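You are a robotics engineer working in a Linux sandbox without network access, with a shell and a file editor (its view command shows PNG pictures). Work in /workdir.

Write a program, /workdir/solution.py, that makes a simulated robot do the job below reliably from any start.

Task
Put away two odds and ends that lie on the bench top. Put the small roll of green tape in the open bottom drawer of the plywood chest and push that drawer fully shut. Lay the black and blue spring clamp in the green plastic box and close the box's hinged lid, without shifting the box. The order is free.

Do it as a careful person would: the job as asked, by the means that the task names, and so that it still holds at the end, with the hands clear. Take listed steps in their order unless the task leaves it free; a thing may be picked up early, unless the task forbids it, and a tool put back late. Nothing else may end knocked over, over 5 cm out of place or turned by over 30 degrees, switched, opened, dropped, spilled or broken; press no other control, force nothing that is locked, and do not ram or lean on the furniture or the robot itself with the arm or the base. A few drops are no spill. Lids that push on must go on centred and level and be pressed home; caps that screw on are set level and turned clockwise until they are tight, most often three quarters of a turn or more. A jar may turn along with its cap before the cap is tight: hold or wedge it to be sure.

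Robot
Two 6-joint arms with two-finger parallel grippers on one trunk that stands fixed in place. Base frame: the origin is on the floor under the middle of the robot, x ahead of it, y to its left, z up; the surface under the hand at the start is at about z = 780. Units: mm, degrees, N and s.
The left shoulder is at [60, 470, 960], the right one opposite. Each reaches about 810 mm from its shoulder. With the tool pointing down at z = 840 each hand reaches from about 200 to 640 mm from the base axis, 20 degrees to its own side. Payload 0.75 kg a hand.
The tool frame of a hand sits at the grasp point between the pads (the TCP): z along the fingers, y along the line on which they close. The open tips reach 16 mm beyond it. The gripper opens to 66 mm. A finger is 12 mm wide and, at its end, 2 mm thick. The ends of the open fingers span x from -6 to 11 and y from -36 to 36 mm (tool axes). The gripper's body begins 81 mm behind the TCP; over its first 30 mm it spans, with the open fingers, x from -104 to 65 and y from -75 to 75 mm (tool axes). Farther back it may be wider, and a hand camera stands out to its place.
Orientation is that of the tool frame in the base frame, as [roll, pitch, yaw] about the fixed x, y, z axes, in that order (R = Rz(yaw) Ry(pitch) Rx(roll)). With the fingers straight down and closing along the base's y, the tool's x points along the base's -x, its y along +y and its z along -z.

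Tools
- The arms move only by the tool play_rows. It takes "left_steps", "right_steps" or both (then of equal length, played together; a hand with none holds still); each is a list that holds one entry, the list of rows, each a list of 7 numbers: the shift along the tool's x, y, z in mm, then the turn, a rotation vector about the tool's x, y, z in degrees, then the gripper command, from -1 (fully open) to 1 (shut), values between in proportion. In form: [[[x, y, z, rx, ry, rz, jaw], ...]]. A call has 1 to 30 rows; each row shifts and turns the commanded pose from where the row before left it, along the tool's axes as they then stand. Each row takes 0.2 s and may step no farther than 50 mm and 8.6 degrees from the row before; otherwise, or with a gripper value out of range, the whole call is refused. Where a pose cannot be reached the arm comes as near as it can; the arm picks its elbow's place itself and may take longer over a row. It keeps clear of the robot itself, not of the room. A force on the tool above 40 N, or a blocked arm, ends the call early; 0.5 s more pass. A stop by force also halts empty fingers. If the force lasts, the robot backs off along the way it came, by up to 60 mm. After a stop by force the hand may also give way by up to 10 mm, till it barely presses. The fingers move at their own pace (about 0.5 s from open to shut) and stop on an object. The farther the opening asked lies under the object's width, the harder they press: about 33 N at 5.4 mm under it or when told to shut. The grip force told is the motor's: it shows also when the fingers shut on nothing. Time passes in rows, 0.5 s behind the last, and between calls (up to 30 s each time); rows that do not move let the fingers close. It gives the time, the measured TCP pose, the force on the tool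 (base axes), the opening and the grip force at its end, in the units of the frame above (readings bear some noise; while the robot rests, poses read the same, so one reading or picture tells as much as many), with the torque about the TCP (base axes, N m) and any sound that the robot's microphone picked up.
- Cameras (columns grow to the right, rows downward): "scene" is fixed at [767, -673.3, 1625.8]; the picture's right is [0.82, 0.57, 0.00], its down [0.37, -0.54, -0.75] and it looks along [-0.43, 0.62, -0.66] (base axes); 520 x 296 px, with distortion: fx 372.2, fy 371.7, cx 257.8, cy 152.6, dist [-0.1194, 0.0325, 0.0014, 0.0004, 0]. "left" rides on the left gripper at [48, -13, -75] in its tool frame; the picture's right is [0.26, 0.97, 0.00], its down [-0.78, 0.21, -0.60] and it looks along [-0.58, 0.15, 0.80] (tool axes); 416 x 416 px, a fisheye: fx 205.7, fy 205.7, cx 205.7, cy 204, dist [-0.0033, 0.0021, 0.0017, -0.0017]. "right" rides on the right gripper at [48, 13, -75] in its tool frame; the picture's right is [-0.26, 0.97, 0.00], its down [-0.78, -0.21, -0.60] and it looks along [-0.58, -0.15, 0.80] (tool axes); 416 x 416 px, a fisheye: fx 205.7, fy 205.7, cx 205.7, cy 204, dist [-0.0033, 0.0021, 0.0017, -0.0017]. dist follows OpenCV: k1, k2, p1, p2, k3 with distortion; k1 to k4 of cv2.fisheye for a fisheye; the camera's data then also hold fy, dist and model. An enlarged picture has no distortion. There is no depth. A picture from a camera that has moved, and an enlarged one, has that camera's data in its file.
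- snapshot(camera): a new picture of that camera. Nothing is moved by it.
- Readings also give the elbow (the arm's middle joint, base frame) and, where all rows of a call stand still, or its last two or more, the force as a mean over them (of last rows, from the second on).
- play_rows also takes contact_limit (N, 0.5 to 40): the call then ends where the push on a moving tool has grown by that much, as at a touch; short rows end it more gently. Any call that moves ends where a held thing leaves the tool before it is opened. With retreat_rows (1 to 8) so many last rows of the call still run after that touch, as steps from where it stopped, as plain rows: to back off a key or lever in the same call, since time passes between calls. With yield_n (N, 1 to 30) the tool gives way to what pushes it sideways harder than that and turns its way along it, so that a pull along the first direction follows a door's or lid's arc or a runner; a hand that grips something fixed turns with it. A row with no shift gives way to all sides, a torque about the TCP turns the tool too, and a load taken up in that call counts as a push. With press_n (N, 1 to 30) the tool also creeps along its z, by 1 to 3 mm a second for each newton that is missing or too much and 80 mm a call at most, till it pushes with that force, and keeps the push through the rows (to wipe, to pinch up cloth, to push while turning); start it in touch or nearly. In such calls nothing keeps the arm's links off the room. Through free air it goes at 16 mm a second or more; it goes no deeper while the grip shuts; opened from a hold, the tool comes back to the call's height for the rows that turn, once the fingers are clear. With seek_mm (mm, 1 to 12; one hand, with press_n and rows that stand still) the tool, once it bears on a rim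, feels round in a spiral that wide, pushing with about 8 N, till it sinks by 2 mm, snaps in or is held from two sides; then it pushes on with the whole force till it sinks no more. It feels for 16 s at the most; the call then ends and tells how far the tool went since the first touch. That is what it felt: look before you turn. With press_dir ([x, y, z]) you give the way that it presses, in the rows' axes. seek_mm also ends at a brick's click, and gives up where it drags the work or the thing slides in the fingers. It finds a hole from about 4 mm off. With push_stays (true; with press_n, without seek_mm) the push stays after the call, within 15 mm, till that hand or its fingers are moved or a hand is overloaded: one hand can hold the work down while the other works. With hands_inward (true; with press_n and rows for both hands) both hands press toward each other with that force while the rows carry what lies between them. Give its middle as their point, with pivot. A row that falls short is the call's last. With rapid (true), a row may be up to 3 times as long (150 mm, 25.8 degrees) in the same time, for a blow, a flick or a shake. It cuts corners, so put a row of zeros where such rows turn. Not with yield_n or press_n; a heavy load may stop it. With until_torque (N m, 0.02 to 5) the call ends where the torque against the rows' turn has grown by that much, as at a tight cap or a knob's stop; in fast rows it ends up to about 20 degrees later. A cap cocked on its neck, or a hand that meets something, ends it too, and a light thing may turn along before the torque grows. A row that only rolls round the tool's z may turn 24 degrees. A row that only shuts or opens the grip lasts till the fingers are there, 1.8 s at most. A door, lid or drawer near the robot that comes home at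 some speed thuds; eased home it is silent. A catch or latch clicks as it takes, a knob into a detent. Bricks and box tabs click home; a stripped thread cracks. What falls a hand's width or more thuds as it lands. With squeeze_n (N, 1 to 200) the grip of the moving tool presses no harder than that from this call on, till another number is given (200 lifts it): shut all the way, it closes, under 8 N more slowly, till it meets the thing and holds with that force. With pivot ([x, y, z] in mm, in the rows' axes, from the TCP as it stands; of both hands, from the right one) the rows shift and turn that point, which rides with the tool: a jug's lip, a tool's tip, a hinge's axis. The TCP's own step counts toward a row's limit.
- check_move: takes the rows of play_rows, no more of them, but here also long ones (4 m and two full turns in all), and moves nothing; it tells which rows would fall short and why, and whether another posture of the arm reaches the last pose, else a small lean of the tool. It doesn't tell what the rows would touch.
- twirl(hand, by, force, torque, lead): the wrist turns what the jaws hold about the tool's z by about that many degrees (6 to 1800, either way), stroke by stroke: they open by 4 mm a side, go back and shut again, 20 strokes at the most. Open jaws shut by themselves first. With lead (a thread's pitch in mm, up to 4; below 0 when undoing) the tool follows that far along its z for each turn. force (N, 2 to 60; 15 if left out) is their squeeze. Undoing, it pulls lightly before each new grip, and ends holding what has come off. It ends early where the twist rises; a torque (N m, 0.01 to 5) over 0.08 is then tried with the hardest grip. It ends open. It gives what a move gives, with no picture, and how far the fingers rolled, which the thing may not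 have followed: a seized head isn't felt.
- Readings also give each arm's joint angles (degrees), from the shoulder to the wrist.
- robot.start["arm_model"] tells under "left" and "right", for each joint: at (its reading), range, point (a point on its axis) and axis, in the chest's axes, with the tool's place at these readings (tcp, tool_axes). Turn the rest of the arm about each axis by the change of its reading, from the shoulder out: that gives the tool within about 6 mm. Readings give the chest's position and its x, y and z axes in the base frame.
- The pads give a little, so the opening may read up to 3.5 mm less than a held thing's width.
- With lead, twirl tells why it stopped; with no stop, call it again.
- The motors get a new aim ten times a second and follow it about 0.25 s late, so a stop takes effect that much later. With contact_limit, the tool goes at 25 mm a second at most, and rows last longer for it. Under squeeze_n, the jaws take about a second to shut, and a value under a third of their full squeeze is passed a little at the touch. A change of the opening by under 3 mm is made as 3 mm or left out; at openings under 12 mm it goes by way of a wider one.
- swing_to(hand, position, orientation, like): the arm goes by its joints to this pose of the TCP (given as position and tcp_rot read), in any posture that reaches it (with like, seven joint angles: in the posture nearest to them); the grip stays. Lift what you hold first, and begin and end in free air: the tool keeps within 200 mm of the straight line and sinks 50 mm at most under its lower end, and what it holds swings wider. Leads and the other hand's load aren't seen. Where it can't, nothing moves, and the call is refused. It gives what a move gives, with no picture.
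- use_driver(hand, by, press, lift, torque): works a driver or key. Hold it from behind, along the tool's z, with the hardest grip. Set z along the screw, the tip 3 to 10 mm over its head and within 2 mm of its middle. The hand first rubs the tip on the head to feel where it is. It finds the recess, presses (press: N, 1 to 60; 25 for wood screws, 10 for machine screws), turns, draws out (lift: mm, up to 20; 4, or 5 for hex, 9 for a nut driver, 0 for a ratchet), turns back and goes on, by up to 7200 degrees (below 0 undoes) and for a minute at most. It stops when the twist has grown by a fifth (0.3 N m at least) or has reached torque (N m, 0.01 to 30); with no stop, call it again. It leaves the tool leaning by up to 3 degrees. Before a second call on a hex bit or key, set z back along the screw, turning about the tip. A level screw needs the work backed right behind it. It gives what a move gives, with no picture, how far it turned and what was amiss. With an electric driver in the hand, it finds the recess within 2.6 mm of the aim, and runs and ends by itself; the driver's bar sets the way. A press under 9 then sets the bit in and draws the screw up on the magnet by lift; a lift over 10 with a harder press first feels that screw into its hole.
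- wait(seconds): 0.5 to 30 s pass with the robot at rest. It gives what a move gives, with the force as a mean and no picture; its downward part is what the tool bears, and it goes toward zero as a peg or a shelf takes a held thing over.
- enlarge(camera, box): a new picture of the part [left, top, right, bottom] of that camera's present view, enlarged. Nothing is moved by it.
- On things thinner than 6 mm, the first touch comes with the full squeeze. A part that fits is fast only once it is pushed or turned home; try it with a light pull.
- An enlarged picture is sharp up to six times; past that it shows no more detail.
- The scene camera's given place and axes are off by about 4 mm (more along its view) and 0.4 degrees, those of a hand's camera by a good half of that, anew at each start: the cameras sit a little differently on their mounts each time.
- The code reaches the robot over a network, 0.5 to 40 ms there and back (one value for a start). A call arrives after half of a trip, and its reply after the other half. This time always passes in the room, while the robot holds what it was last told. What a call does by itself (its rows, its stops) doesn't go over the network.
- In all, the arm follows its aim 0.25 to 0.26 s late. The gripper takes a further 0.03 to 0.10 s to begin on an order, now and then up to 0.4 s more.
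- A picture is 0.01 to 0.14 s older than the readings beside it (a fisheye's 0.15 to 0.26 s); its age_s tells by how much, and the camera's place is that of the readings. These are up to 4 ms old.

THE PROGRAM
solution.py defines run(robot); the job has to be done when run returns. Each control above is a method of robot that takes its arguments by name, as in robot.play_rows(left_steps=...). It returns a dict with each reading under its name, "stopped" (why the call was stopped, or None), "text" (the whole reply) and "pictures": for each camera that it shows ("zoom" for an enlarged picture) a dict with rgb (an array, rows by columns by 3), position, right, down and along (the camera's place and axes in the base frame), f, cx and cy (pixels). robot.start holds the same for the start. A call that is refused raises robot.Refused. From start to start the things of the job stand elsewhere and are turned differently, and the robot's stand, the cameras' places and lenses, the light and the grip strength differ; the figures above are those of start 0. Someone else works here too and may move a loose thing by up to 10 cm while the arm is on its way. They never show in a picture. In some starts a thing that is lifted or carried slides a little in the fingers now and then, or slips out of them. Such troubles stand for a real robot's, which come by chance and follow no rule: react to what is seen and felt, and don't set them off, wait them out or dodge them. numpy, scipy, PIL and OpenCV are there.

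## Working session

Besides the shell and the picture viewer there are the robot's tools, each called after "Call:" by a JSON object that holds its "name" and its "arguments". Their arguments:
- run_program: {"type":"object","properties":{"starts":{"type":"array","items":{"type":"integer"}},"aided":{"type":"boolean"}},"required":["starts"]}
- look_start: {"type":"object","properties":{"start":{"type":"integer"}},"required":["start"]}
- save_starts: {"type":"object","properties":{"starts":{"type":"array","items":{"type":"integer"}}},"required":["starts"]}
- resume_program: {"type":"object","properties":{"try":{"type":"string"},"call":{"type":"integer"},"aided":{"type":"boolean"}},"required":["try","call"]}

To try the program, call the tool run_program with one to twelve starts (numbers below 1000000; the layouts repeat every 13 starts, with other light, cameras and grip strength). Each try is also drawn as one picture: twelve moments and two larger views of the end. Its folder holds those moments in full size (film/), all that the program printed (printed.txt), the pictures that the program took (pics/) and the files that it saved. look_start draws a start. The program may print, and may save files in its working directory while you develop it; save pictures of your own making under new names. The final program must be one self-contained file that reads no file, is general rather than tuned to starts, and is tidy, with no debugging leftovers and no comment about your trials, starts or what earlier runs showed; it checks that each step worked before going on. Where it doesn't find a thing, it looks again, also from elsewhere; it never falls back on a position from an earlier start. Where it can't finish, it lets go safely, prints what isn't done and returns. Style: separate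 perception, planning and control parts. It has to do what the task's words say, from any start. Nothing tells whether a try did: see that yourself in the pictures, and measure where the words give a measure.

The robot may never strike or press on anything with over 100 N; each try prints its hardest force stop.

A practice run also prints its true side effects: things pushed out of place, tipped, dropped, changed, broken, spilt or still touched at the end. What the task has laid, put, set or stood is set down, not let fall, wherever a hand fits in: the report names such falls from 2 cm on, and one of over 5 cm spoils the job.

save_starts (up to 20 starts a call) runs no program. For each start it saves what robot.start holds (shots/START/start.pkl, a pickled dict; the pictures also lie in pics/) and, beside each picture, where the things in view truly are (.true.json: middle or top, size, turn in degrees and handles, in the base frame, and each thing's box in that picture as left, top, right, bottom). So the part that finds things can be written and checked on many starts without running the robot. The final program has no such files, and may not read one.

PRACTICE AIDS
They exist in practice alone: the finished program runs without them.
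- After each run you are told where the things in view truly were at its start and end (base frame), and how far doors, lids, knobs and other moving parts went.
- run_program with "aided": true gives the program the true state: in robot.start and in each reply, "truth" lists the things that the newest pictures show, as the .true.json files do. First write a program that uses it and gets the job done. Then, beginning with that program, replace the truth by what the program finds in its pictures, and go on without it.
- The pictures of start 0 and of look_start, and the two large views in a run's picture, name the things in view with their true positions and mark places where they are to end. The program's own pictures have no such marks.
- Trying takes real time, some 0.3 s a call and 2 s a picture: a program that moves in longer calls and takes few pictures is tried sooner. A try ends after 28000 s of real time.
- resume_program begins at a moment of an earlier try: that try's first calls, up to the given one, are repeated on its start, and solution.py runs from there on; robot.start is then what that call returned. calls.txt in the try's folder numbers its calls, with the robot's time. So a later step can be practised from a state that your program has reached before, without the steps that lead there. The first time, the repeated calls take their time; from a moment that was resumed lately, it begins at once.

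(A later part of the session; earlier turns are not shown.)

```bash
cd /workdir && cat src/f_x_floor.py src/g_room.py
```

```text
def tape_in_drawer(world, view):
    """Enter the tape in the world if a green patch of its size shows inside the drawer."""
    _, places = colour_patches(world, view, "green", 0.06, DRAWER_FLOOR + 12, (400, 6000))
    eye = apply(inverse(world.as_seen(view)), view.eye)
    for place in places:
        if world.within("chest", place) and Room(world).visible(eye[None], place[None]).all():
            world.put("tape", world.lying("tape", pose(place)))
            return True
    return False


# --------------------------------------------------------------------------
# Perception: bare places to set things down on
# --------------------------------------------------------------------------

def blurred(image, sigma):
    return cv2.GaussianBlur(image, (0, 0), sigma)


def shade_and_tint(rgb):
    logs = np.log(blurred(rgb, 0.8) + 2)
    return logs.mean(2), blurred(logs - logs.mean(2, keepdims=True), 1.8)


def border_strengths(shade):
    """How much the shade changes round each cell, the way it changes least and the way it changes most."""
    brightness = np.log(np.exp(shade) + 25)
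    gx, gy = np.gradient(brightness - 0.8 * blurred(brightness, 3.0))
    xx, xy, yy = (blurred(product, 2.0) for product in (gx * gx, gx * gy, gy * gy))
    return [np.sqrt(np.maximum((xx + yy) / 2 + sign * np.hypot((xx - yy) / 2, xy), 0)) for sign in (-1, 1)]


def odd_on_bench(rgb, seen):
    """Over 1 where the plain bench top shows another tint or shade, or a border."""
    shade, tint = shade_and_tint(rgb)
    _, borders = border_strengths(shade)
    oddness = np.linalg.norm(tint - np.median(tint[seen], axis=0), axis=2) / 0.15
    oddness += borders / (2.5 * np.median(borders[seen]) + 0.025)
    return np.maximum(oddness, np.abs(shade - np.median(shade[seen])) / 0.6)


def odd_on_wood(rgb, seen):
    """Over 1 where wood shows speckled, or paler than its shade explains; grain and shadows don't count."""
    shade, tint = shade_and_tint(rgb)
    usual = np.median(tint[seen], axis=0)
    depth, wood = tint @ usual / (usual @ usual), seen
    terms = np.stack([shade, np.ones_like(shade)], -1)
    for tolerance in (0.4, 0.2, 0.12, 0.08, 0.08):
        paleness = terms @ np.linalg.lstsq(terms[wood], depth[wood], rcond=None)[0] - depth
        wood = seen & (paleness < tolerance)
    speckle = cv2.morphologyEx(border_strengths(shade)[0], cv2.MORPH_OPEN, np.ones((11, 11), np.uint8))
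    patches = cv2.morphologyEx(blurred(np.maximum(paleness, 0), 1.5), cv2.MORPH_OPEN, np.ones((11, 11), np.uint8))
    return np.maximum(paleness / 0.4, blurred(speckle / np.median(speckle[seen]) - 1 + patches / 0.17, 2.0))


class FloorMap:
    """The bare part of a rectangle on a level surface; what isn't seen counts as taken."""

    CELL, LEAST_PATCH, JUNK_HEIGHT = 2.0, 96.0, 55.0

    def __init__(self, world, view, frame, xs, ys, oddness_of):
        self.back = inverse(frame @ pose((xs[0], ys[0], 0)))
        grid = np.meshgrid(np.arange(*xs, self.CELL), np.arange(*ys, self.CELL), [0.0], indexing="ij")
        places, motion = apply(frame, np.stack(grid, -1)[:, :, 0]), world.as_seen(view)
        pixels = view.project(apply(motion, places))
        seen = Room(world).visible(apply(inverse(motion), [view.eye]), places.reshape(-1, 3) + 3 * UP)
        seen = seen.reshape(places.shape[:2]) & view.inside(pixels)
        if seen.mean() < 0.2:
            raise Setback("too little of the surface is in view")
        oddness = np.where(seen, oddness_of(sample(view.rgb, pixels), seen), 9.0)
        oddness = np.pad(oddness[1:-1, 1:-1], 1, constant_values=9.0).astype(np.float32)
        patch = cv2.getStructuringElement(cv2.MORPH_ELLIPSE, (int(self.LEAST_PATCH / self.CELL),) * 2)
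        bare = (oddness <= np.clip(cv2.dilate(oddness, patch).min(), 1.0, 2.0)).astype(np.uint8)
        inside, outside = (cv2.distanceTransform(mask, cv2.DIST_L2, 5) for mask in (bare, 1 - bare))
        self.room = self.CELL * (inside - np.minimum(outside, 50))

    def margin(self, points):
        """How far points stay beside, or above, whatever lies on the surface."""
        local = apply(self.back, points)
        i, j = (np.clip(np.round(local[..., k] / self.CELL).astype(int), 0, self.room.shape[k] - 1) for k in (0, 1))
        return np.maximum(self.room[i, j], local[..., 2] - self.JUNK_HEIGHT)


# --------------------------------------------------------------------------
# Planning: free space
# --------------------------------------------------------------------------

MOST_STRETCH = 591.0
AMPLE = 35.0
IDENTITY = np.eye(4)


def surface_points(bounds, spacing=20.0):
    axes = [np.linspace(low, high, int(np.ceil((high - low) / spacing)) + 1) for low, high in bounds]
    grid = np.array(list(itertools.product(*axes)))
    return grid[np.any((grid == np.min(bounds, 1)) | (grid == np.max(bounds, 1)), axis=1)]


def finger_points(opening):
    sections = np.concatenate([finger_corners(opening, side) for side in (1, -1)], axis=1)
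    return np.vstack([np.linspace(a, b, 3, endpoint=False).reshape(-1, 3) for a, b in zip(sections, sections[1:])])


def outer_points(solids, count):
    """A few well spread corners of the solids' common hull."""
    corners = np.vstack([solid.corners for solid in solids])
    corners = corners[ConvexHull(corners).vertices]
    chosen = [corners[:, 2].argmin()]
    while len(chosen) < count:
        chosen.append(np.linalg.norm((corners[:, None] - corners[chosen]) * [1, 1, 2], axis=2).min(1).argmax())
    return corners[chosen]


def box_distance(points, halves):
    """Signed distance from boxes about the origin; the coordinates run along the second last axis."""
    beyond = np.abs(points) - halves
    return np.sqrt(np.sum(np.maximum(beyond, 0) ** 2, -2)) + np.minimum(beyond.max(-2), 0)


def softest(margins):
    """A smooth minimum that stops caring about margins beyond an ample one."""
    margins = np.stack(np.broadcast_arrays(*margins, AMPLE - 5))
    least = margins.min(0)
    return least - 4 * np.log(np.exp((least - margins) / 4).sum(0))


LINK_POINTS = [np.vstack([surface_points(bounds) for bounds in boxes]) for boxes in LINK_BOXES]
OUTLINES = {"tape": outer_points(TAPE, 32), "clamp": outer_points(CLAMP, 44)}


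class Room:
    """The boxes that an arm has to keep clear of; joints may override a lid's angle or a drawer's opening."""

    def __init__(self, world, without=None, **joints):
        boxes = [("floor", IDENTITY, ((0, 1500), (-1500, 1500), (0, world.bench))),
                 ("robot", IDENTITY, ((-300, 180), (-620, 620), (0, 835)))]
        boxes += [("robot", IDENTITY, ((-30, 150), (y - 75, y + 75), (835, 1010))) for y in (470, -470)]
        for name in set(world.base) - {without}:
            frame = world.frame(name)
            joint = joints.get(name, world.joint(name))
            moving = {"box": lid_frame(frame, joint), "chest": drawer_frame(frame, joint)}.get(name)
            boxes += [(tag, moving if moves else frame, bounds) for tag, moves, bounds in HULLS[name]]
        boxes += self._unknown(world)
        self.tags = np.array([tag for tag, _, _ in boxes])
        self.backs = np.array([inverse(frame @ pose(np.mean(bounds, 1))) for _, frame, bounds in boxes], np.float32)
        self.halves = np.array([np.diff(bounds) / 2 for _, _, bounds in boxes], np.float32)

    @staticmethod
    def _unknown(world):
        """Heights kept free over the parts of the bench where other things may stand."""
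        tall = (0, world.bench + 230)
        if not (world.knows("chest") and world.knows("box")):
            back = 1400 if world.knows("chest") else 560
            return [("clutter", IDENTITY, ((230, 1500), (-1500, 1500), tall)),
                    ("clutter", IDENTITY, ((back, 1500), (-1500, 1500), (0, 1500)))]
        ys = [world.frame(name)[1, 3] for name in world.base]
        chest_y = world.frame("chest")[1, 3]
        sides = (-1500, min(*ys, chest_y - 250) - 165), (max(*ys, chest_y + 250) + 165, 1500)
        return [("clutter", IDENTITY, ((230, 1500), side, tall)) for side in sides]

    def distance(self, frames, points, touchable=()):
        """For each frame, the least distance of the points that it carries from the boxes."""
        kept = ~np.isin(self.tags, touchable)
        halves, points = self.halves[kept], points.astype(np.float32)
        local = self.backs[kept, :3] @ frames.reshape(-1, 1, 4, 4).astype(np.float32)
        middle = (points.min(0) + points.max(0)) / 2
        gaps = box_distance(local[..., :3] @ middle[:, None] + local[..., 3:], halves)[..., 0]
        gaps -= np.linalg.norm(points - middle, axis=1).max()
        i, j = np.nonzero(gaps < AMPLE + 10)
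        gaps[i, j] = box_distance(local[i, j, :, :3] @ points.T + local[i, j, :, 3:], halves[j]).min(-1)
        return gaps.min(1).reshape(frames.shape[:-2])

    def visible(self, eyes, targets):
        """For each eye and each target, whether the line between them is free."""
        solid = ~np.isin(self.tags, ("floor", "clutter", "item"))
        backs, halves = self.backs[solid, :3], self.halves[solid, :, 0]
        start = (np.einsum("bij,nj->nbi", backs[..., :3], eyes) + backs[..., 3])[:, None]
        span = np.einsum("bij,tj->tbi", backs[..., :3], targets) + backs[..., 3] - start + 1e-6
        a, b = (-halves - start) / span, (halves - start) / span
        enter, leave = np.minimum(a, b).max(-1), np.maximum(a, b).min(-1)
        return ~np.any((enter < leave) & (enter < 0.97) & (leave > 0), -1)


def best_of(merit, ranges, random, rough=None, tries=400, rounds=9):
    """The values within their ranges that an evolution search finds best; rough is a cheap first sieve."""
    low, high = np.transpose(ranges).astype(float)
    draws = random.uniform(low, high, (15 * tries if rough else tries, len(low)))
    if rough:
        draws = draws[np.argsort(-np.minimum(rough(draws), 8.0), kind="stable")[:tries]]
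    values = merit(draws)
    for spread in np.geomspace(0.25, 0.02, rounds):
        best = np.argsort(-values)[:10 + tries // 100]
        parents, a, b = draws[random.choice(best, (3, tries // 3))]
        changes = spread * (high - low) * random.standard_normal(parents.shape) * (random.random(parents.shape) < 0.4)
        children = parents + np.where(random.random((len(parents), 1)) < 0.7, changes, 0.7 * (a - b) + 0.2 * changes)
        children = np.clip(children, low, high)
        draws, values = np.vstack([draws[best], children]), np.concatenate([values[best], merit(children)])
    return draws[values.argmax()]


class Mover:
    """An arm in a room, with its fingers at some opening and perhaps a load (points in the tool's frame)."""

    def __init__(self, kinematics, room, opening, random, load=None):
        self.kinematics, self.room, self.random = kinematics, room, random
        self.fingers = finger_points(opening) if load is None else np.vstack([finger_points(opening), load])

    def posture_margin(self, tools):
        """How far the poses stay from the arm's limits, its full stretch and its straight wrist."""
        _, shoulder, elbow, forearm, bend, roll = np.moveaxis(self.kinematics.joints(tools), -1, 0)
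        stretch = self.kinematics.stretch(tools)
        return np.min([1.2 * (MOST_STRETCH - stretch), stretch - 190, 2 * (68 - shoulder), 2 * (shoulder + 80), 172 - elbow,
                       1.5 * (bend - 11), 1.5 * (124 - bend), 168 - np.abs(forearm), 168 - np.abs(roll)], axis=0)

    def clearance(self, q, touchable=()):
        """The arm's least distance from the room; the fingers and their load may meet what is touchable."""
        frames = self.kinematics.links(q)
        gaps = [self.room.distance(frame, points) for frame, points in zip(frames, LINK_POINTS)]
        return np.min([*gaps, self.room.distance(frames[3], self.fingers, touchable)], axis=0)

    def margin(self, tools, touchable=()):
        return np.minimum(self.posture_margin(tools), self.clearance(self.kinematics.joints(tools), touchable))

    def way_up(self, tool, height):
        """Tool poses that climb from a tight place till the TCP is at that height."""
        way, step = [tool], np.array([0.0, 0.0, 14.0, 0.0, 0.0, 0.0])
        while way[-1][2, 3] < height and len(way) < 30:
            steps = step * [0.7, 0.7, 0, 0.7, 0.7, 0.7] + [0, 0, 13, 0, 0, 0]
            steps = steps + self.random.standard_normal((200, 6)) * [4, 4, 2, 1.8, 1.8, 1.8]
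            tools = self._stepped(way[-1], steps)
            merit = softest([self.posture_margin(tools), self.clearance(self.kinematics.joints(tools), ("floor",))])
            merit += 0.1 * steps[:, 2] - np.square(steps) @ [0.004, 0.004, 0, 0.02, 0.02, 0.02]
            step = steps[np.argsort(-merit)[:8]].mean(0)
            way.append(self._stepped(way[-1], step))
        return np.array(way)

    @staticmethod
    def _stepped(tool, steps):
        return poses(tool[:3, 3] + steps[..., :3], Rotation.from_rotvec(steps[..., 3:], degrees=True).as_matrix() @ tool[:3, :3])

    def route(self, start, goal):
        """Joint waypoints from start to goal, and by how much they miss the clearance wanted on the way."""
        ends = self.clearance(np.array([start, goal])) - 2
        places = self.kinematics.tool([start, goal])[:, :3, 3]

        def lack(paths):
            q = np.concatenate([np.linspace(paths[:, k], paths[:, k + 1], 36 // (paths.shape[1] + 1), axis=1)[:, 1:]
                                for k in range(paths.shape[1] - 1)], axis=1)
            gone = np.linalg.norm(self.kinematics.tool(q)[..., None, :3, 3] - places, axis=-1)
            wanted = np.minimum(AMPLE - 5, np.min(ends + 0.25 * gone, -1))
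            return np.maximum(wanted - self.clearance(q), 0).max(1)

        def through(offsets):
            vias = np.linspace(start, goal, offsets.shape[1] // 6 + 2)[1:-1] + offsets.reshape(len(offsets), -1, 6)
            vias = np.clip(vias, (-170, -80, 42, -165, 20, -165), (170, 60, 160, 165, 120, 165))
            return np.concatenate([np.tile(start, (len(vias), 1, 1)), vias, np.tile(goal, (len(vias), 1, 1))], axis=1)

        def merit(offsets):
            paths = through(offsets)
            return -lack(paths) - 0.04 * np.linalg.norm(np.diff(paths, axis=1) * [2, 2, 1.5, 0.6, 1, 0.4], axis=2).sum(1)

        path = np.array([[start, goal]])
        for count in (1, 2):
            if lack(path)[0] > 4:
                ranges = [(-25, 25), (-50, 10), (-25, 40), (-30, 30), (-35, 35), (-50, 50)] * count
                other = through(best_of(merit, ranges, self.random, tries=90, rounds=7)[None])
                path = min(path, other, key=lambda p: lack(p)[0])
        return path[0], lack(path)[0]
```

```bash
cd /workdir && cat src/h_plan.py src/i_control.py
```

```text
# --------------------------------------------------------------------------
# Planning: grasps, places to set things down, pushes and looks
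# --------------------------------------------------------------------------

DOWNWARD = np.diag([1.0, -1.0, -1.0])
PAD_DEPTH, HOVER, SAFE_MARGIN, LID_DOWN = 7.0, 55.0, 8.0, 12.0
RELAY_AREA = (200, 560), (-300, 300)
CAMERA_PLACE, CAMERA_GAZE = np.array([48.0, 0.0, -75.0]), unit([-0.27, 0.0, 0.96])

Plan = collections.namedtuple("Plan", "margin merit hand poses")


def leaning(yaw, tilt_x, tilt_y):
    """Rotations that turn about the upright and then lean about the level axes."""
    return about(0, tilt_x) @ about(1, tilt_y) @ about(2, yaw)


class Grip:
    """A way to hold a thing, given in a frame that is level when the thing is set down in this grip.

    spots are the pads' places: x, y, z, the tool's yaw and a cost. The openings are those for
    taking and for letting go; widths are the readings that mean a proper hold."""

    def __init__(self, name, spots, most_tilt, openings, widths, stance=np.eye(3)):
        self.name, self.spots, self.widths, self.stance = name, np.array(spots, float), widths, stance
        self.approach, self.release = openings
        spin = 180 if name == "tape" else 0
        self.ranges = [(-spin, spin), (0, len(spots) - 1e-6), (-most_tilt, most_tilt), (-6, 6)]

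    def tools(self, values):
        """Tool poses in the thing's frame, and what speaks against each."""
        spots, tilt, lean = self.spots[values[:, 0].astype(int)], values[:, 1], values[:, 2]
        rotations = about(2, spots[:, 3]) @ about(0, lean) @ about(1, tilt) @ DOWNWARD
        tips = finger_points(self.approach)[:8] - TIP
        depth = (PAD_DEPTH + (rotations[:, 2] @ tips.T).min(1)) / -rotations[:, 2, 2]
        tools = poses(spots[:, :3] + depth[:, None] * rotations[..., 2] - rotations @ TIP, rotations)
        return pose(rotation=self.stance.T) @ tools, spots[:, 4] + 4.5 * (tilt / self.ranges[2][1]) ** 2 + 0.11 * lean ** 2


# The usual grips come first: the tape by its wall, the clamp across both arms before its pivot.
# The others serve tape that stands on its edge and a clamp of which only a handle is free.
GRIPS = {
    "tape": [Grip("tape", [(0, 23, 12, yaw, 0) for yaw in (0, 180)], 18, (36.0, 27.0), (7, 24)),
             Grip("tape", [(0, -9.5, 18, yaw, 0) for yaw in (0, 180)], 10, (46.0, 34.0), (13, 24), about(0, 90.0))],
    "clamp": [Grip("clamp", [(22, 0, 12, 0, 0), (22, 0, 12, 0, 0), (22, 0, 12, 180, 6)], 32, (66.0, 64.0), (38, 60)),
              Grip("clamp", [(-52, 37.6 * side, 12, yaw - 5 * side, 0) for side in (1, -1) for yaw in (0, 180)],
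                   32, (32.0, 24.0), (5, 18))],
}


def resting(name, places, rotations):
    """Frames in which the thing's lowest point comes to the height of the places."""
    lowest = (rotations[:, 2] @ OUTLINES[name].T).min(1)
    return poses(places - lowest[:, None] * UP, rotations)


class InDrawer:
    """Places for the tape on the bare part of the drawer's floor."""

    def __init__(self, world, floor_map):
        self.frame, self.floor_map = drawer_frame(world.frame("chest"), world.joint("chest")), floor_map
        self.holder, self.clear_height = "chest", world.bench + DRAWER_TOP + 55
        self.ranges = [(DRAWER_INNER_FRONT + 60, world.joint("chest") - 60), (-70, 70), (-180, 180), (-18, 18), (-18, 18)]

    def rests(self, values, stance):
        """Resting frames for rows of values, with their margins and costs."""
        x, y, yaw, tilt_x, tilt_y = values.T
        frames = resting("tape", np.stack([x, y, np.full_like(x, DRAWER_FLOOR)], 1), leaning(yaw, tilt_x, tilt_y) @ stance)
        return self.frame @ frames, np.full_like(x, AMPLE), 0.012 * (tilt_x ** 2 + tilt_y ** 2)


class InBox:
    """Places for the clamp lengthwise on the box's floor."""

    def __init__(self, world):
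        self.frame, self.floor_map = world.frame("box"), None
        self.holder, self.clear_height = "box", world.bench + 115
        self.ranges = [(-9, 9), (-6, 6), (-1, 1), (-9, 9), (-6, 6)]

    def rests(self, values, stance):
        x, y, way, tilt_x, tilt_y = values.T
        rotations = leaning(180.0 * (way < 0), tilt_x, tilt_y) @ stance
        places = np.stack([x, y, np.full_like(x, BOX_FLOOR)], 1) - rotations @ CLAMP_MIDDLE
        cost = 0.05 * tilt_x ** 2 + 0.15 * tilt_y ** 2 + 0.04 * (x ** 2 + y ** 2)
        return self.frame @ resting("clamp", places, rotations), np.full_like(x, AMPLE), cost


class OnBench:
    """Bare places in front of the chest from which a hand can take a thing on."""

    def __init__(self, world, name, taker, floor_map):
        self.name, self.taker, self.floor_map = name, world.kinematics[taker], floor_map
        self.room, self.bench = Room(world, without=name), world.bench
        self.holder, self.clear_height = None, world.bench + 85
        self.ranges = [*RELAY_AREA, (-180, 180), (-4, 4), (-4, 4)]

    def rests(self, values, stance):
        x, y, yaw, tilt_x, tilt_y = values.T
        places = np.stack([x, y, np.full_like(x, self.bench)], 1)
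        frames = resting(self.name, places, leaning(yaw, tilt_x, tilt_y) @ stance)
        elbow_room = self.room.distance(poses(places, np.eye(3)), np.outer([30, 110], UP), ("floor",)) - 55
        away = places + 215 * UP - self.taker.shoulder
        leaned = 35 if self.name == "tape" else 70 * np.abs(np.sum(unit(away) * frames[:, :3, 0], 1))
        reach = 0.5 * (MOST_STRETCH - 15 + leaned - np.linalg.norm(away, axis=1))
        return frames, np.minimum(elbow_room, reach), 0.15 * (tilt_x ** 2 + tilt_y ** 2)


def carried(frames, points):
    """The points as each of the frames carries them."""
    return points @ np.swapaxes(frames[..., :3, :3], -1, -2) + frames[..., None, :3, 3]


def raised(tools, heights):
    """The poses lifted by each of the heights, along a new last axis of the array of poses."""
    return tools[..., None, :, :] + np.multiply.outer(heights, pose(UP) - IDENTITY)


class Planner:
    """Chooses hands and poses from what the world holds."""

    def __init__(self, world):
        self.world = world
        self.random = np.random.default_rng(1)

    def mover(self, hand, opening, without=None, loaded=True, **joints):
        load = None
        if loaded and hand in self.world.held:
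            name, grasp = self.world.held[hand]
            load = apply(inverse(grasp), OUTLINES[name])
        return Mover(self.world.kinematics[hand], Room(self.world, without, **joints), opening, self.random, load)

    def _best(self, hand, ranges, judge, rough, **effort):
        """The plan for the best values; judge gives margins, costs and poses for rows of values."""
        def merit(values):
            margins, cost, _ = judge(values)
            margin = softest(margins)
            return margin - cost - 2.5 * np.maximum(SAFE_MARGIN + 2 - margin, 0)

        plans = []
        while len(plans) < 3 and not any(plan.margin > SAFE_MARGIN or plan.margin < -15 for plan in plans):
            best = best_of(merit, ranges, self.random, rough, **effort)[None]
            margins, _, found = judge(best)
            plans.append(Plan(float(np.min(margins)), float(merit(best)[0]), hand, found[0]))
        return max(plans, key=lambda plan: plan.merit)

    def transfer(self, hand, grip, goal, taking=True):
        """The tool's poses over and at a thing, the latter also in the thing's frame, and a resting frame in the goal.

        Without taking, or with the thing in the hand already, only the setting down has to fit."""
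        name, held = grip.name, self.world.held.get(hand)
        taking = taking and not held
        taker, leaving = (self.mover(hand, opening, name, loaded=False) for opening in (grip.approach, grip.release))
        start = self.world.frame(name) if taking else IDENTITY

        def stances(values):
            grasps, cost = (np.tile(held[1], (len(values), 1, 1)), 0.0) if held else grip.tools(values[:, 1:4])
            frames, room, rest_cost = goal.rests(values[:, 4:], grip.stance)
            spun = start @ poses(np.zeros(3), about(2, values[:, 0]))
            takes = np.stack([spun @ pose(HOVER * grip.stance[2]) @ grasps, spun @ grasps], 1)
            tools, margins = [(leaving, raised(frames @ grasps, [0, 35]))], [room]
            if taking:
                lowest = carried(takes[:, 1], taker.fingers[:8])[..., 2].min(1) - self.world.lying(name, start)[2, 3]
                tools, margins = [*tools, (taker, takes)], [room, 8 * (lowest - 1)]
            if goal.floor_map:
                margins.append(goal.floor_map.margin(carried(frames, OUTLINES[name])).min(1) + 4)
            margins += [mover.posture_margin(t).min(1) for mover, t in tools]
            return np.concatenate([takes, grasps[:, None], frames[:, None]], 1), tools, margins, cost + rest_cost

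        def judge(values):
            found, tools, margins, cost = stances(values)
            margins.append(leaving.room.distance(found[:, 3], OUTLINES[name], ("floor",)) + 3)
            margins += [mover.clearance(mover.kinematics.joints(t), ("floor",)).min(1) for mover, t in tools]
            if goal.floor_map:
                hand_points = carried(found[:, 3] @ found[:, 2], np.vstack([leaving.fingers, LINK_POINTS[3][::3]]))
                margins.append(goal.floor_map.margin(hand_points).min(1) + 12)
            return margins, cost, found

        return self._best(hand, grip.ranges + goal.ranges, judge, lambda values: np.min(stances(values)[2], axis=0),
                          tries=1200, rounds=14)

    def _stroke(self, hand, ranges, stances, movers, touchable):
        """The best row of poses, one for each mover; from the second on the fingers may meet what is touchable."""
        def rough(values):
            return movers[0].posture_margin(stances(values)[0]).min(1)

        def judge(values):
            tools, cost = stances(values)
            q = movers[0].kinematics.joints(tools)
            gaps = [mover.clearance(q[:, k], touchable if k else ()) for k, mover in enumerate(movers)]
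            smooth = 60 - np.abs(np.diff(q, axis=1)).max((1, 2))
            return [movers[0].posture_margin(tools).min(1), smooth, gaps[0] + 5, np.min(gaps[1:], axis=0)], cost, tools

        return self._best(hand, ranges, judge, rough, tries=300, rounds=10)

    def drawer_push(self, hand):
        """Poses that bring the shut fingers' tips before the drawer's front and on to the chest's face."""
        chest, opening = self.world.frame("chest"), self.world.joint("chest")
        openings = np.append(opening + 28, np.linspace(opening, 0, 6))
        share = np.append(0, np.linspace(0, 1, 6))

        def stances(values):
            y, z = values.T[:2, :, None]
            pitch, yaw, roll = (a[:, None] + share * (b - a)[:, None] for a, b in zip(values.T[2:5], values.T[5:8]))
            rotations = about(2, yaw) @ about(1, pitch + 90) @ about(2, roll)
            tips = np.stack(np.broadcast_arrays(-openings, y, z), -1)
            tools = chest @ poses(tips - rotations @ TIP, rotations)
            cost = 0.003 * (pitch ** 2 + yaw ** 2)[:, -1] + 0.002 * (pitch ** 2 + yaw ** 2)[:, 0]
            cost += 0.002 * (roll[:, -1] - roll[:, 0]) ** 2 + 0.0003 * (z[:, 0] - 165) ** 2
            return tools, cost + 0.15 * np.maximum(self.world.kinematics[hand].stretch(tools[:, -1]) - 520, 0)

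        turns = [(-5, 62), (-50, 50), (-180, 180)]
        movers = [self.mover(hand, 0.0, chest=min(o, opening)) for o in openings]
        return self._stroke(hand, [(-108, 108), (90, DRAWER_TOP - 22)] + 2 * turns, stances, movers, ("face",))

    def lid_push(self, hand):
        """Poses that set the shut fingers' tips behind the lid and lead them along its arc."""
        box, angle = self.world.frame("box"), self.world.joint("box")
        angles = np.append(angle + 14, np.linspace(angle, min(angle, LID_DOWN), 6))
        share = np.append(0, np.linspace(0, 1, 6))
        lids = np.array([lid_frame(box, a) for a in angles])

        def stances(values):
            x, tilt_x, tilt_y, yaw = (a[:, None] + share * b[:, None] for a, b in zip(values.T[:4], values.T[4:]))
            rotations = leaning(yaw, tilt_x, tilt_y) @ DOWNWARD
            tips = lids[:, :3, :3] @ [0, -LID_PRESS, LID_DEPTH] + lids[:, :3, 3] + x[..., None] * box[:3, 0]
            cost = np.mean(0.005 * (tilt_x ** 2 + tilt_y ** 2) + 0.001 * x ** 2, 1) + 0.002 * np.sum(values[:, 4:] ** 2, 1)
            return poses(tips - rotations @ TIP, rotations), cost

        ranges = [(-65, 65), (-45, 45), (-45, 45), (-180, 180), (0, 0), (-40, 40), (-40, 40), (-45, 45)]
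        movers = [self.mover(hand, 0.0, box=min(a, angle)) for a in angles]
        return self._stroke(hand, ranges, stances, movers, ("lid",))

    def lid_press(self, hand, near):
        """Poses that set the shut fingers' tips above, and then on, the front of the lowered lid."""
        lid, kinematics = lid_frame(self.world.frame("box"), 0), self.world.kinematics[hand]

        def stances(values):
            x, tilt_x, tilt_y, yaw = values.T
            rotations = leaning(yaw, tilt_x, tilt_y) @ DOWNWARD
            tips = apply(lid, np.outer(x, [1, 0, 0]) + [0, -LID_PRESS, LID_DEPTH])
            tools = raised(poses(tips - rotations @ TIP, rotations), [45, 0])
            cost = 0.015 * (tilt_x ** 2 + tilt_y ** 2) + 0.01 * x ** 2 + 0.03 * np.abs(kinematics.joints(tools[:, 0]) - near).max(1)
            return tools, cost + 0.15 * np.maximum(kinematics.stretch(tools[:, -1]) - 500, 0)

        ranges = [(-25, 25), (-35, 35), (-35, 35), (-180, 180)]
        return self._stroke(hand, ranges, stances, 2 * [self.mover(hand, 0.0, box=0)], ("lid",))

    def viewpoint(self, hand, targets, near, distance, last_eye=None):
        """A pose in free air, not far from the joints near, from which the hand's camera sees the targets.

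        Given the eye of an earlier look, it sees them from another side."""
        mover = self.mover(hand, FULL_OPENING)
        middle = np.mean(targets, axis=0)
        to_gaze = turn(np.degrees(np.cross(CAMERA_GAZE, UP)))

        def stances(values):
            tilt_x, tilt_y, yaw, reach, aside_x, aside_y = values.T
            sight = leaning(yaw, tilt_x, tilt_y) @ DOWNWARD
            rotations = sight @ leaning(0.0, aside_x, aside_y) @ to_gaze
            eyes = middle - reach[:, None] * sight[..., 2]
            return poses(eyes - rotations @ CAMERA_PLACE, rotations), eyes

        def judge(values):
            tools, eyes = stances(values)
            q = mover.kinematics.joints(tools)
            ahead = np.einsum("nti,ni->nt", unit(targets - eyes[:, None]), tools[:, :3, :3] @ CAMERA_GAZE)
            seen = mover.room.visible(eyes, targets) * np.clip((ahead - 0.75) / 0.15, 0, 1)
            cost = 60 * (1 - seen.mean(1)) + 0.04 * np.abs(values[:, 3] - distance) + 0.04 * np.abs(q - near).max(1)
            if last_eye is not None:
                cost += 150 * np.maximum(unit(eyes - middle) @ unit(last_eye - middle) - 0.8, 0)
            return [mover.posture_margin(tools) + 8, mover.clearance(q) - 10], cost + 0.08 * np.hypot(*values.T[:2]), tools

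        ranges = [(-60, 60), (-60, 60), (-180, 180), (distance - 60, distance + 260), (-22, 22), (-22, 22)]
        return self._best(hand, ranges, judge, lambda values: mover.posture_margin(stances(values)[0]), tries=300)


# --------------------------------------------------------------------------
# Control
# --------------------------------------------------------------------------

BRISK, CALM, GENTLE = 28.0, 12.0, 7.0  # mm a row
JOINT_STIFFNESS = np.array([43.0, 265.0, 227.0, 10.4, 37.0, 10.4])  # N m a radian
PRESS_SHARES = np.array([1.0, 1.0, 1.0, 0.6, 0.7, 0.6])  # friction keeps a part of a push from the wrist
PARKED = np.array([0.0, -20.0, 92.0, 0.0, 100.0, 0.0])


class Rig:
    """The robot with its newest readings and the sounds that it has heard."""

    def __init__(self, robot):
        self.robot, self.readings, self.sounds = robot, dict(robot.start), []

    def call(self, tool, **arguments):
        try:
            reply = getattr(self.robot, tool)(**arguments)
        except self.robot.Refused as refusal:
            raise Setback(f"the robot refused a call ({refusal})") from None
        self.readings.update(reply)
        self.sounds += re.findall(r"heard: (.*)", reply["text"])
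        return reply

    def heard(self, sound):
        return any(sound in text for text in self.sounds)


class Arm:
    """Moves one arm along true joint angles, making up for its joints' offsets, sag and friction.

    A joint rests anywhere within a band round its sagged aim; slack is where, from -1 to 1."""

    def __init__(self, rig, world, name):
        self.rig, self.world, self.name = rig, world, name
        self.kinematics = world.kinematics[name]
        self.opening = FULL_OPENING
        self._hold()

    def _hold(self):
        """At the start and after a stop, the motors just bear the arm where it is."""
        self.goal, self.slack = self.read, np.zeros(6)
        self.aim = self._aim_for(self.goal, self.slack)

    @property
    def read(self):
        readings = self.rig.readings
        rotation = Rotation.from_euler("xyz", readings[self.name + "_tcp_rot"], degrees=True).as_matrix()
        return self.kinematics.joints(pose(readings[self.name + "_position"], rotation))

    @property
    def joints(self):
        return self.read + self.world.offsets(self.name)

    @property
    def tool(self):
        return self.kinematics.tool(self.joints)

    @property
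    def width(self):
        return self.rig.readings[self.name + "_grip_width"]

    @property
    def force(self):
        return np.array(self.rig.readings[self.name + "_force"], float)

    def _sag_and_band(self, q):
        forearm = self.kinematics.links(q)[0]
        lever = np.linalg.norm((forearm[:3, 3] - self.kinematics.shoulder)[:2]) / 500
        sag = np.array([0, 1.9 * lever, 0.55 * np.linalg.norm(forearm[:2, 0]), 0, 0, 0])
        return sag, np.array([0.1, max(0.24 + 0.74 * lever, 0.4), 0.27, 0.12, 0.16, 0.15])

    def _aim_for(self, q, slack):
        sag, band = self._sag_and_band(q)
        return q - sag + band * slack

    def _anchor(self):
        """Bring the estimate of the aim in line with where the free arm has come to rest."""
        self.goal = self.read
        sag, band = self._sag_and_band(self.goal)
        self.slack = np.where(np.abs(self.slack) == 1, self.slack, np.clip((self.aim + sag - self.goal) / band, -1, 1))
        self.aim = self._aim_for(self.goal, self.slack)

    def _paced(self, waypoints, pace):
        """Joint angles row by row along the waypoints, easing in and out."""
        dense = np.vstack([waypoints[:1]] + [np.linspace(a, b, 13)[1:] for a, b in zip(waypoints, waypoints[1:])])
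        shifts = np.linalg.norm(np.diff(self.kinematics.tool(dense)[:, :3, 3], axis=0), axis=1)
        gone = np.append(0, np.cumsum(np.maximum(shifts, 4 * np.linalg.norm(np.diff(dense, axis=0), axis=1)) + 1e-6))
        share = np.linspace(0, 1, int(gone[-1] / pace) + 3)[1:]
        marks = gone[-1] * (share - 0.08 * np.sin(2 * np.pi * share))
        return np.stack([np.interp(marks, gone, column) for column in dense.T], 1)

    def _rows_to(self, aim):
        """Rows from the present aim to a new one, with the aim after each."""
        for count in itertools.count(1):
            aims = np.linspace(self.aim, aim, count + 1)
            tools = self.kinematics.tool(aims)
            steps = np.linalg.inv(tools[:-1]) @ tools[1:]
            shifts, turns = steps[:, :3, 3], turn_vector(steps[:, :3, :3])
            if np.linalg.norm(shifts, axis=1).max() < 48 and np.linalg.norm(turns, axis=1).max() < 8.3:
                self.aim = aim
                return np.hstack([shifts, turns]).tolist()

    def _play(self, rows, **options):
        """Play rows; gives the reason if the robot stopped early."""
        jaw = 1 - 2 * self.opening / FULL_OPENING
        for first in range(0, len(rows), 30):
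            steps = [[row + [jaw] for row in rows[first:first + 30]]]
            stopped = self.rig.call("play_rows", **{self.name + "_steps": steps}, **options)["stopped"]
            if stopped:
                self._hold()
                return stopped
        return None

    def follow(self, waypoints, pace, touching=False):
        """Go through joint waypoints; touching keeps the aim although the arm may be held back."""
        rows = []
        for q in self._paced(np.vstack([self.goal, np.asarray(waypoints) - self.world.offsets(self.name)]), pace):
            self.slack = np.clip(self.slack + (q - self.goal) / 0.06, -1, 1)
            self.goal = q
            rows += self._rows_to(self._aim_for(q, self.slack))
        stopped = self._play(rows + [[0.0] * 6])
        if stopped:
            raise Setback(f"the {self.name} arm was stopped ({stopped})")
        if not touching:
            self._anchor()

    def slide(self, tools, pace, touching=False):
        """Go through tool poses on straight lines."""
        way = [self.kinematics.tool(self.goal + self.world.offsets(self.name))]
        for tool in tools:
            start, swing = way[-1], turn_vector(way[-1][:3, :3].T @ tool[:3, :3])
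            for share in np.linspace(0, 1, int(np.linalg.norm((tool - start)[:3, 3]) / 15) + 2)[1:]:
                way.append(pose(start[:3, 3] + share * (tool - start)[:3, 3], start[:3, :3] @ turn(share * swing)))
        self.follow(self.kinematics.joints(np.array(way[1:])), pace, touching)

    def miss(self, tool):
        return tool[:3, 3] - self.tool[:3, 3]

    def settle(self, tool, within=2.0, most=12.0):
        """Correct what is left of a move; a large rest means that something is in the way."""
        for _ in range(2):
            miss = np.linalg.norm(self.miss(tool))
            if miss > most:
                raise Setback(f"something holds the {self.name} hand back")
            if miss > within:
                self.slide([tool], 2.0)

    def feel(self, direction, limit):
        """Creep 30 mm on in a direction; tells whether the push grew by the limit on the way."""
        start = self.kinematics.tool(self.aim)
        aims = self.kinematics.joints(np.array([shifted(start, k * direction) for k in range(1, 31)]))
        stopped = self._play([row for aim in aims for row in self._rows_to(aim)], contact_limit=float(limit))
        self.goal = self.read
        return stopped is not None

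    def press_down(self, forces, done):
        """Bear down with the forces in turn, steering the tips back onto their spot, till done() or they sink away."""
        anchor = self.kinematics.tool(self.read)
        spot = apply(anchor, TIP)
        for force in forces:
            tips = apply(self.kinematics.tool(self.read), TIP)
            if done() or tips[2] < spot[2] - 25:
                break
            anchor = shifted(anchor, np.append(0.8 * (spot - tips)[:2], tips[2] - apply(anchor, TIP)[2]))
            q = self.kinematics.joints(anchor)
            heights = (self.kinematics.tool(q + np.vstack([np.zeros(6), 0.01 * np.eye(6)])) @ np.append(TIP, 1))[:, 2]
            torques = -force * (heights[1:] - heights[0]) / np.radians(0.01) / 1000
            aim = self._aim_for(q, np.sign(torques) * [0, 1, 1, 0, 0, 0]) + np.degrees(torques / JOINT_STIFFNESS) * PRESS_SHARES
            if self._play([row for step in np.linspace(self.aim, aim, 3)[1:] for row in self._rows_to(step)]):
                break
        self.goal = self.read

    def set_opening(self, opening):
        self.opening = opening
        self._play([[0.0] * 6])
```

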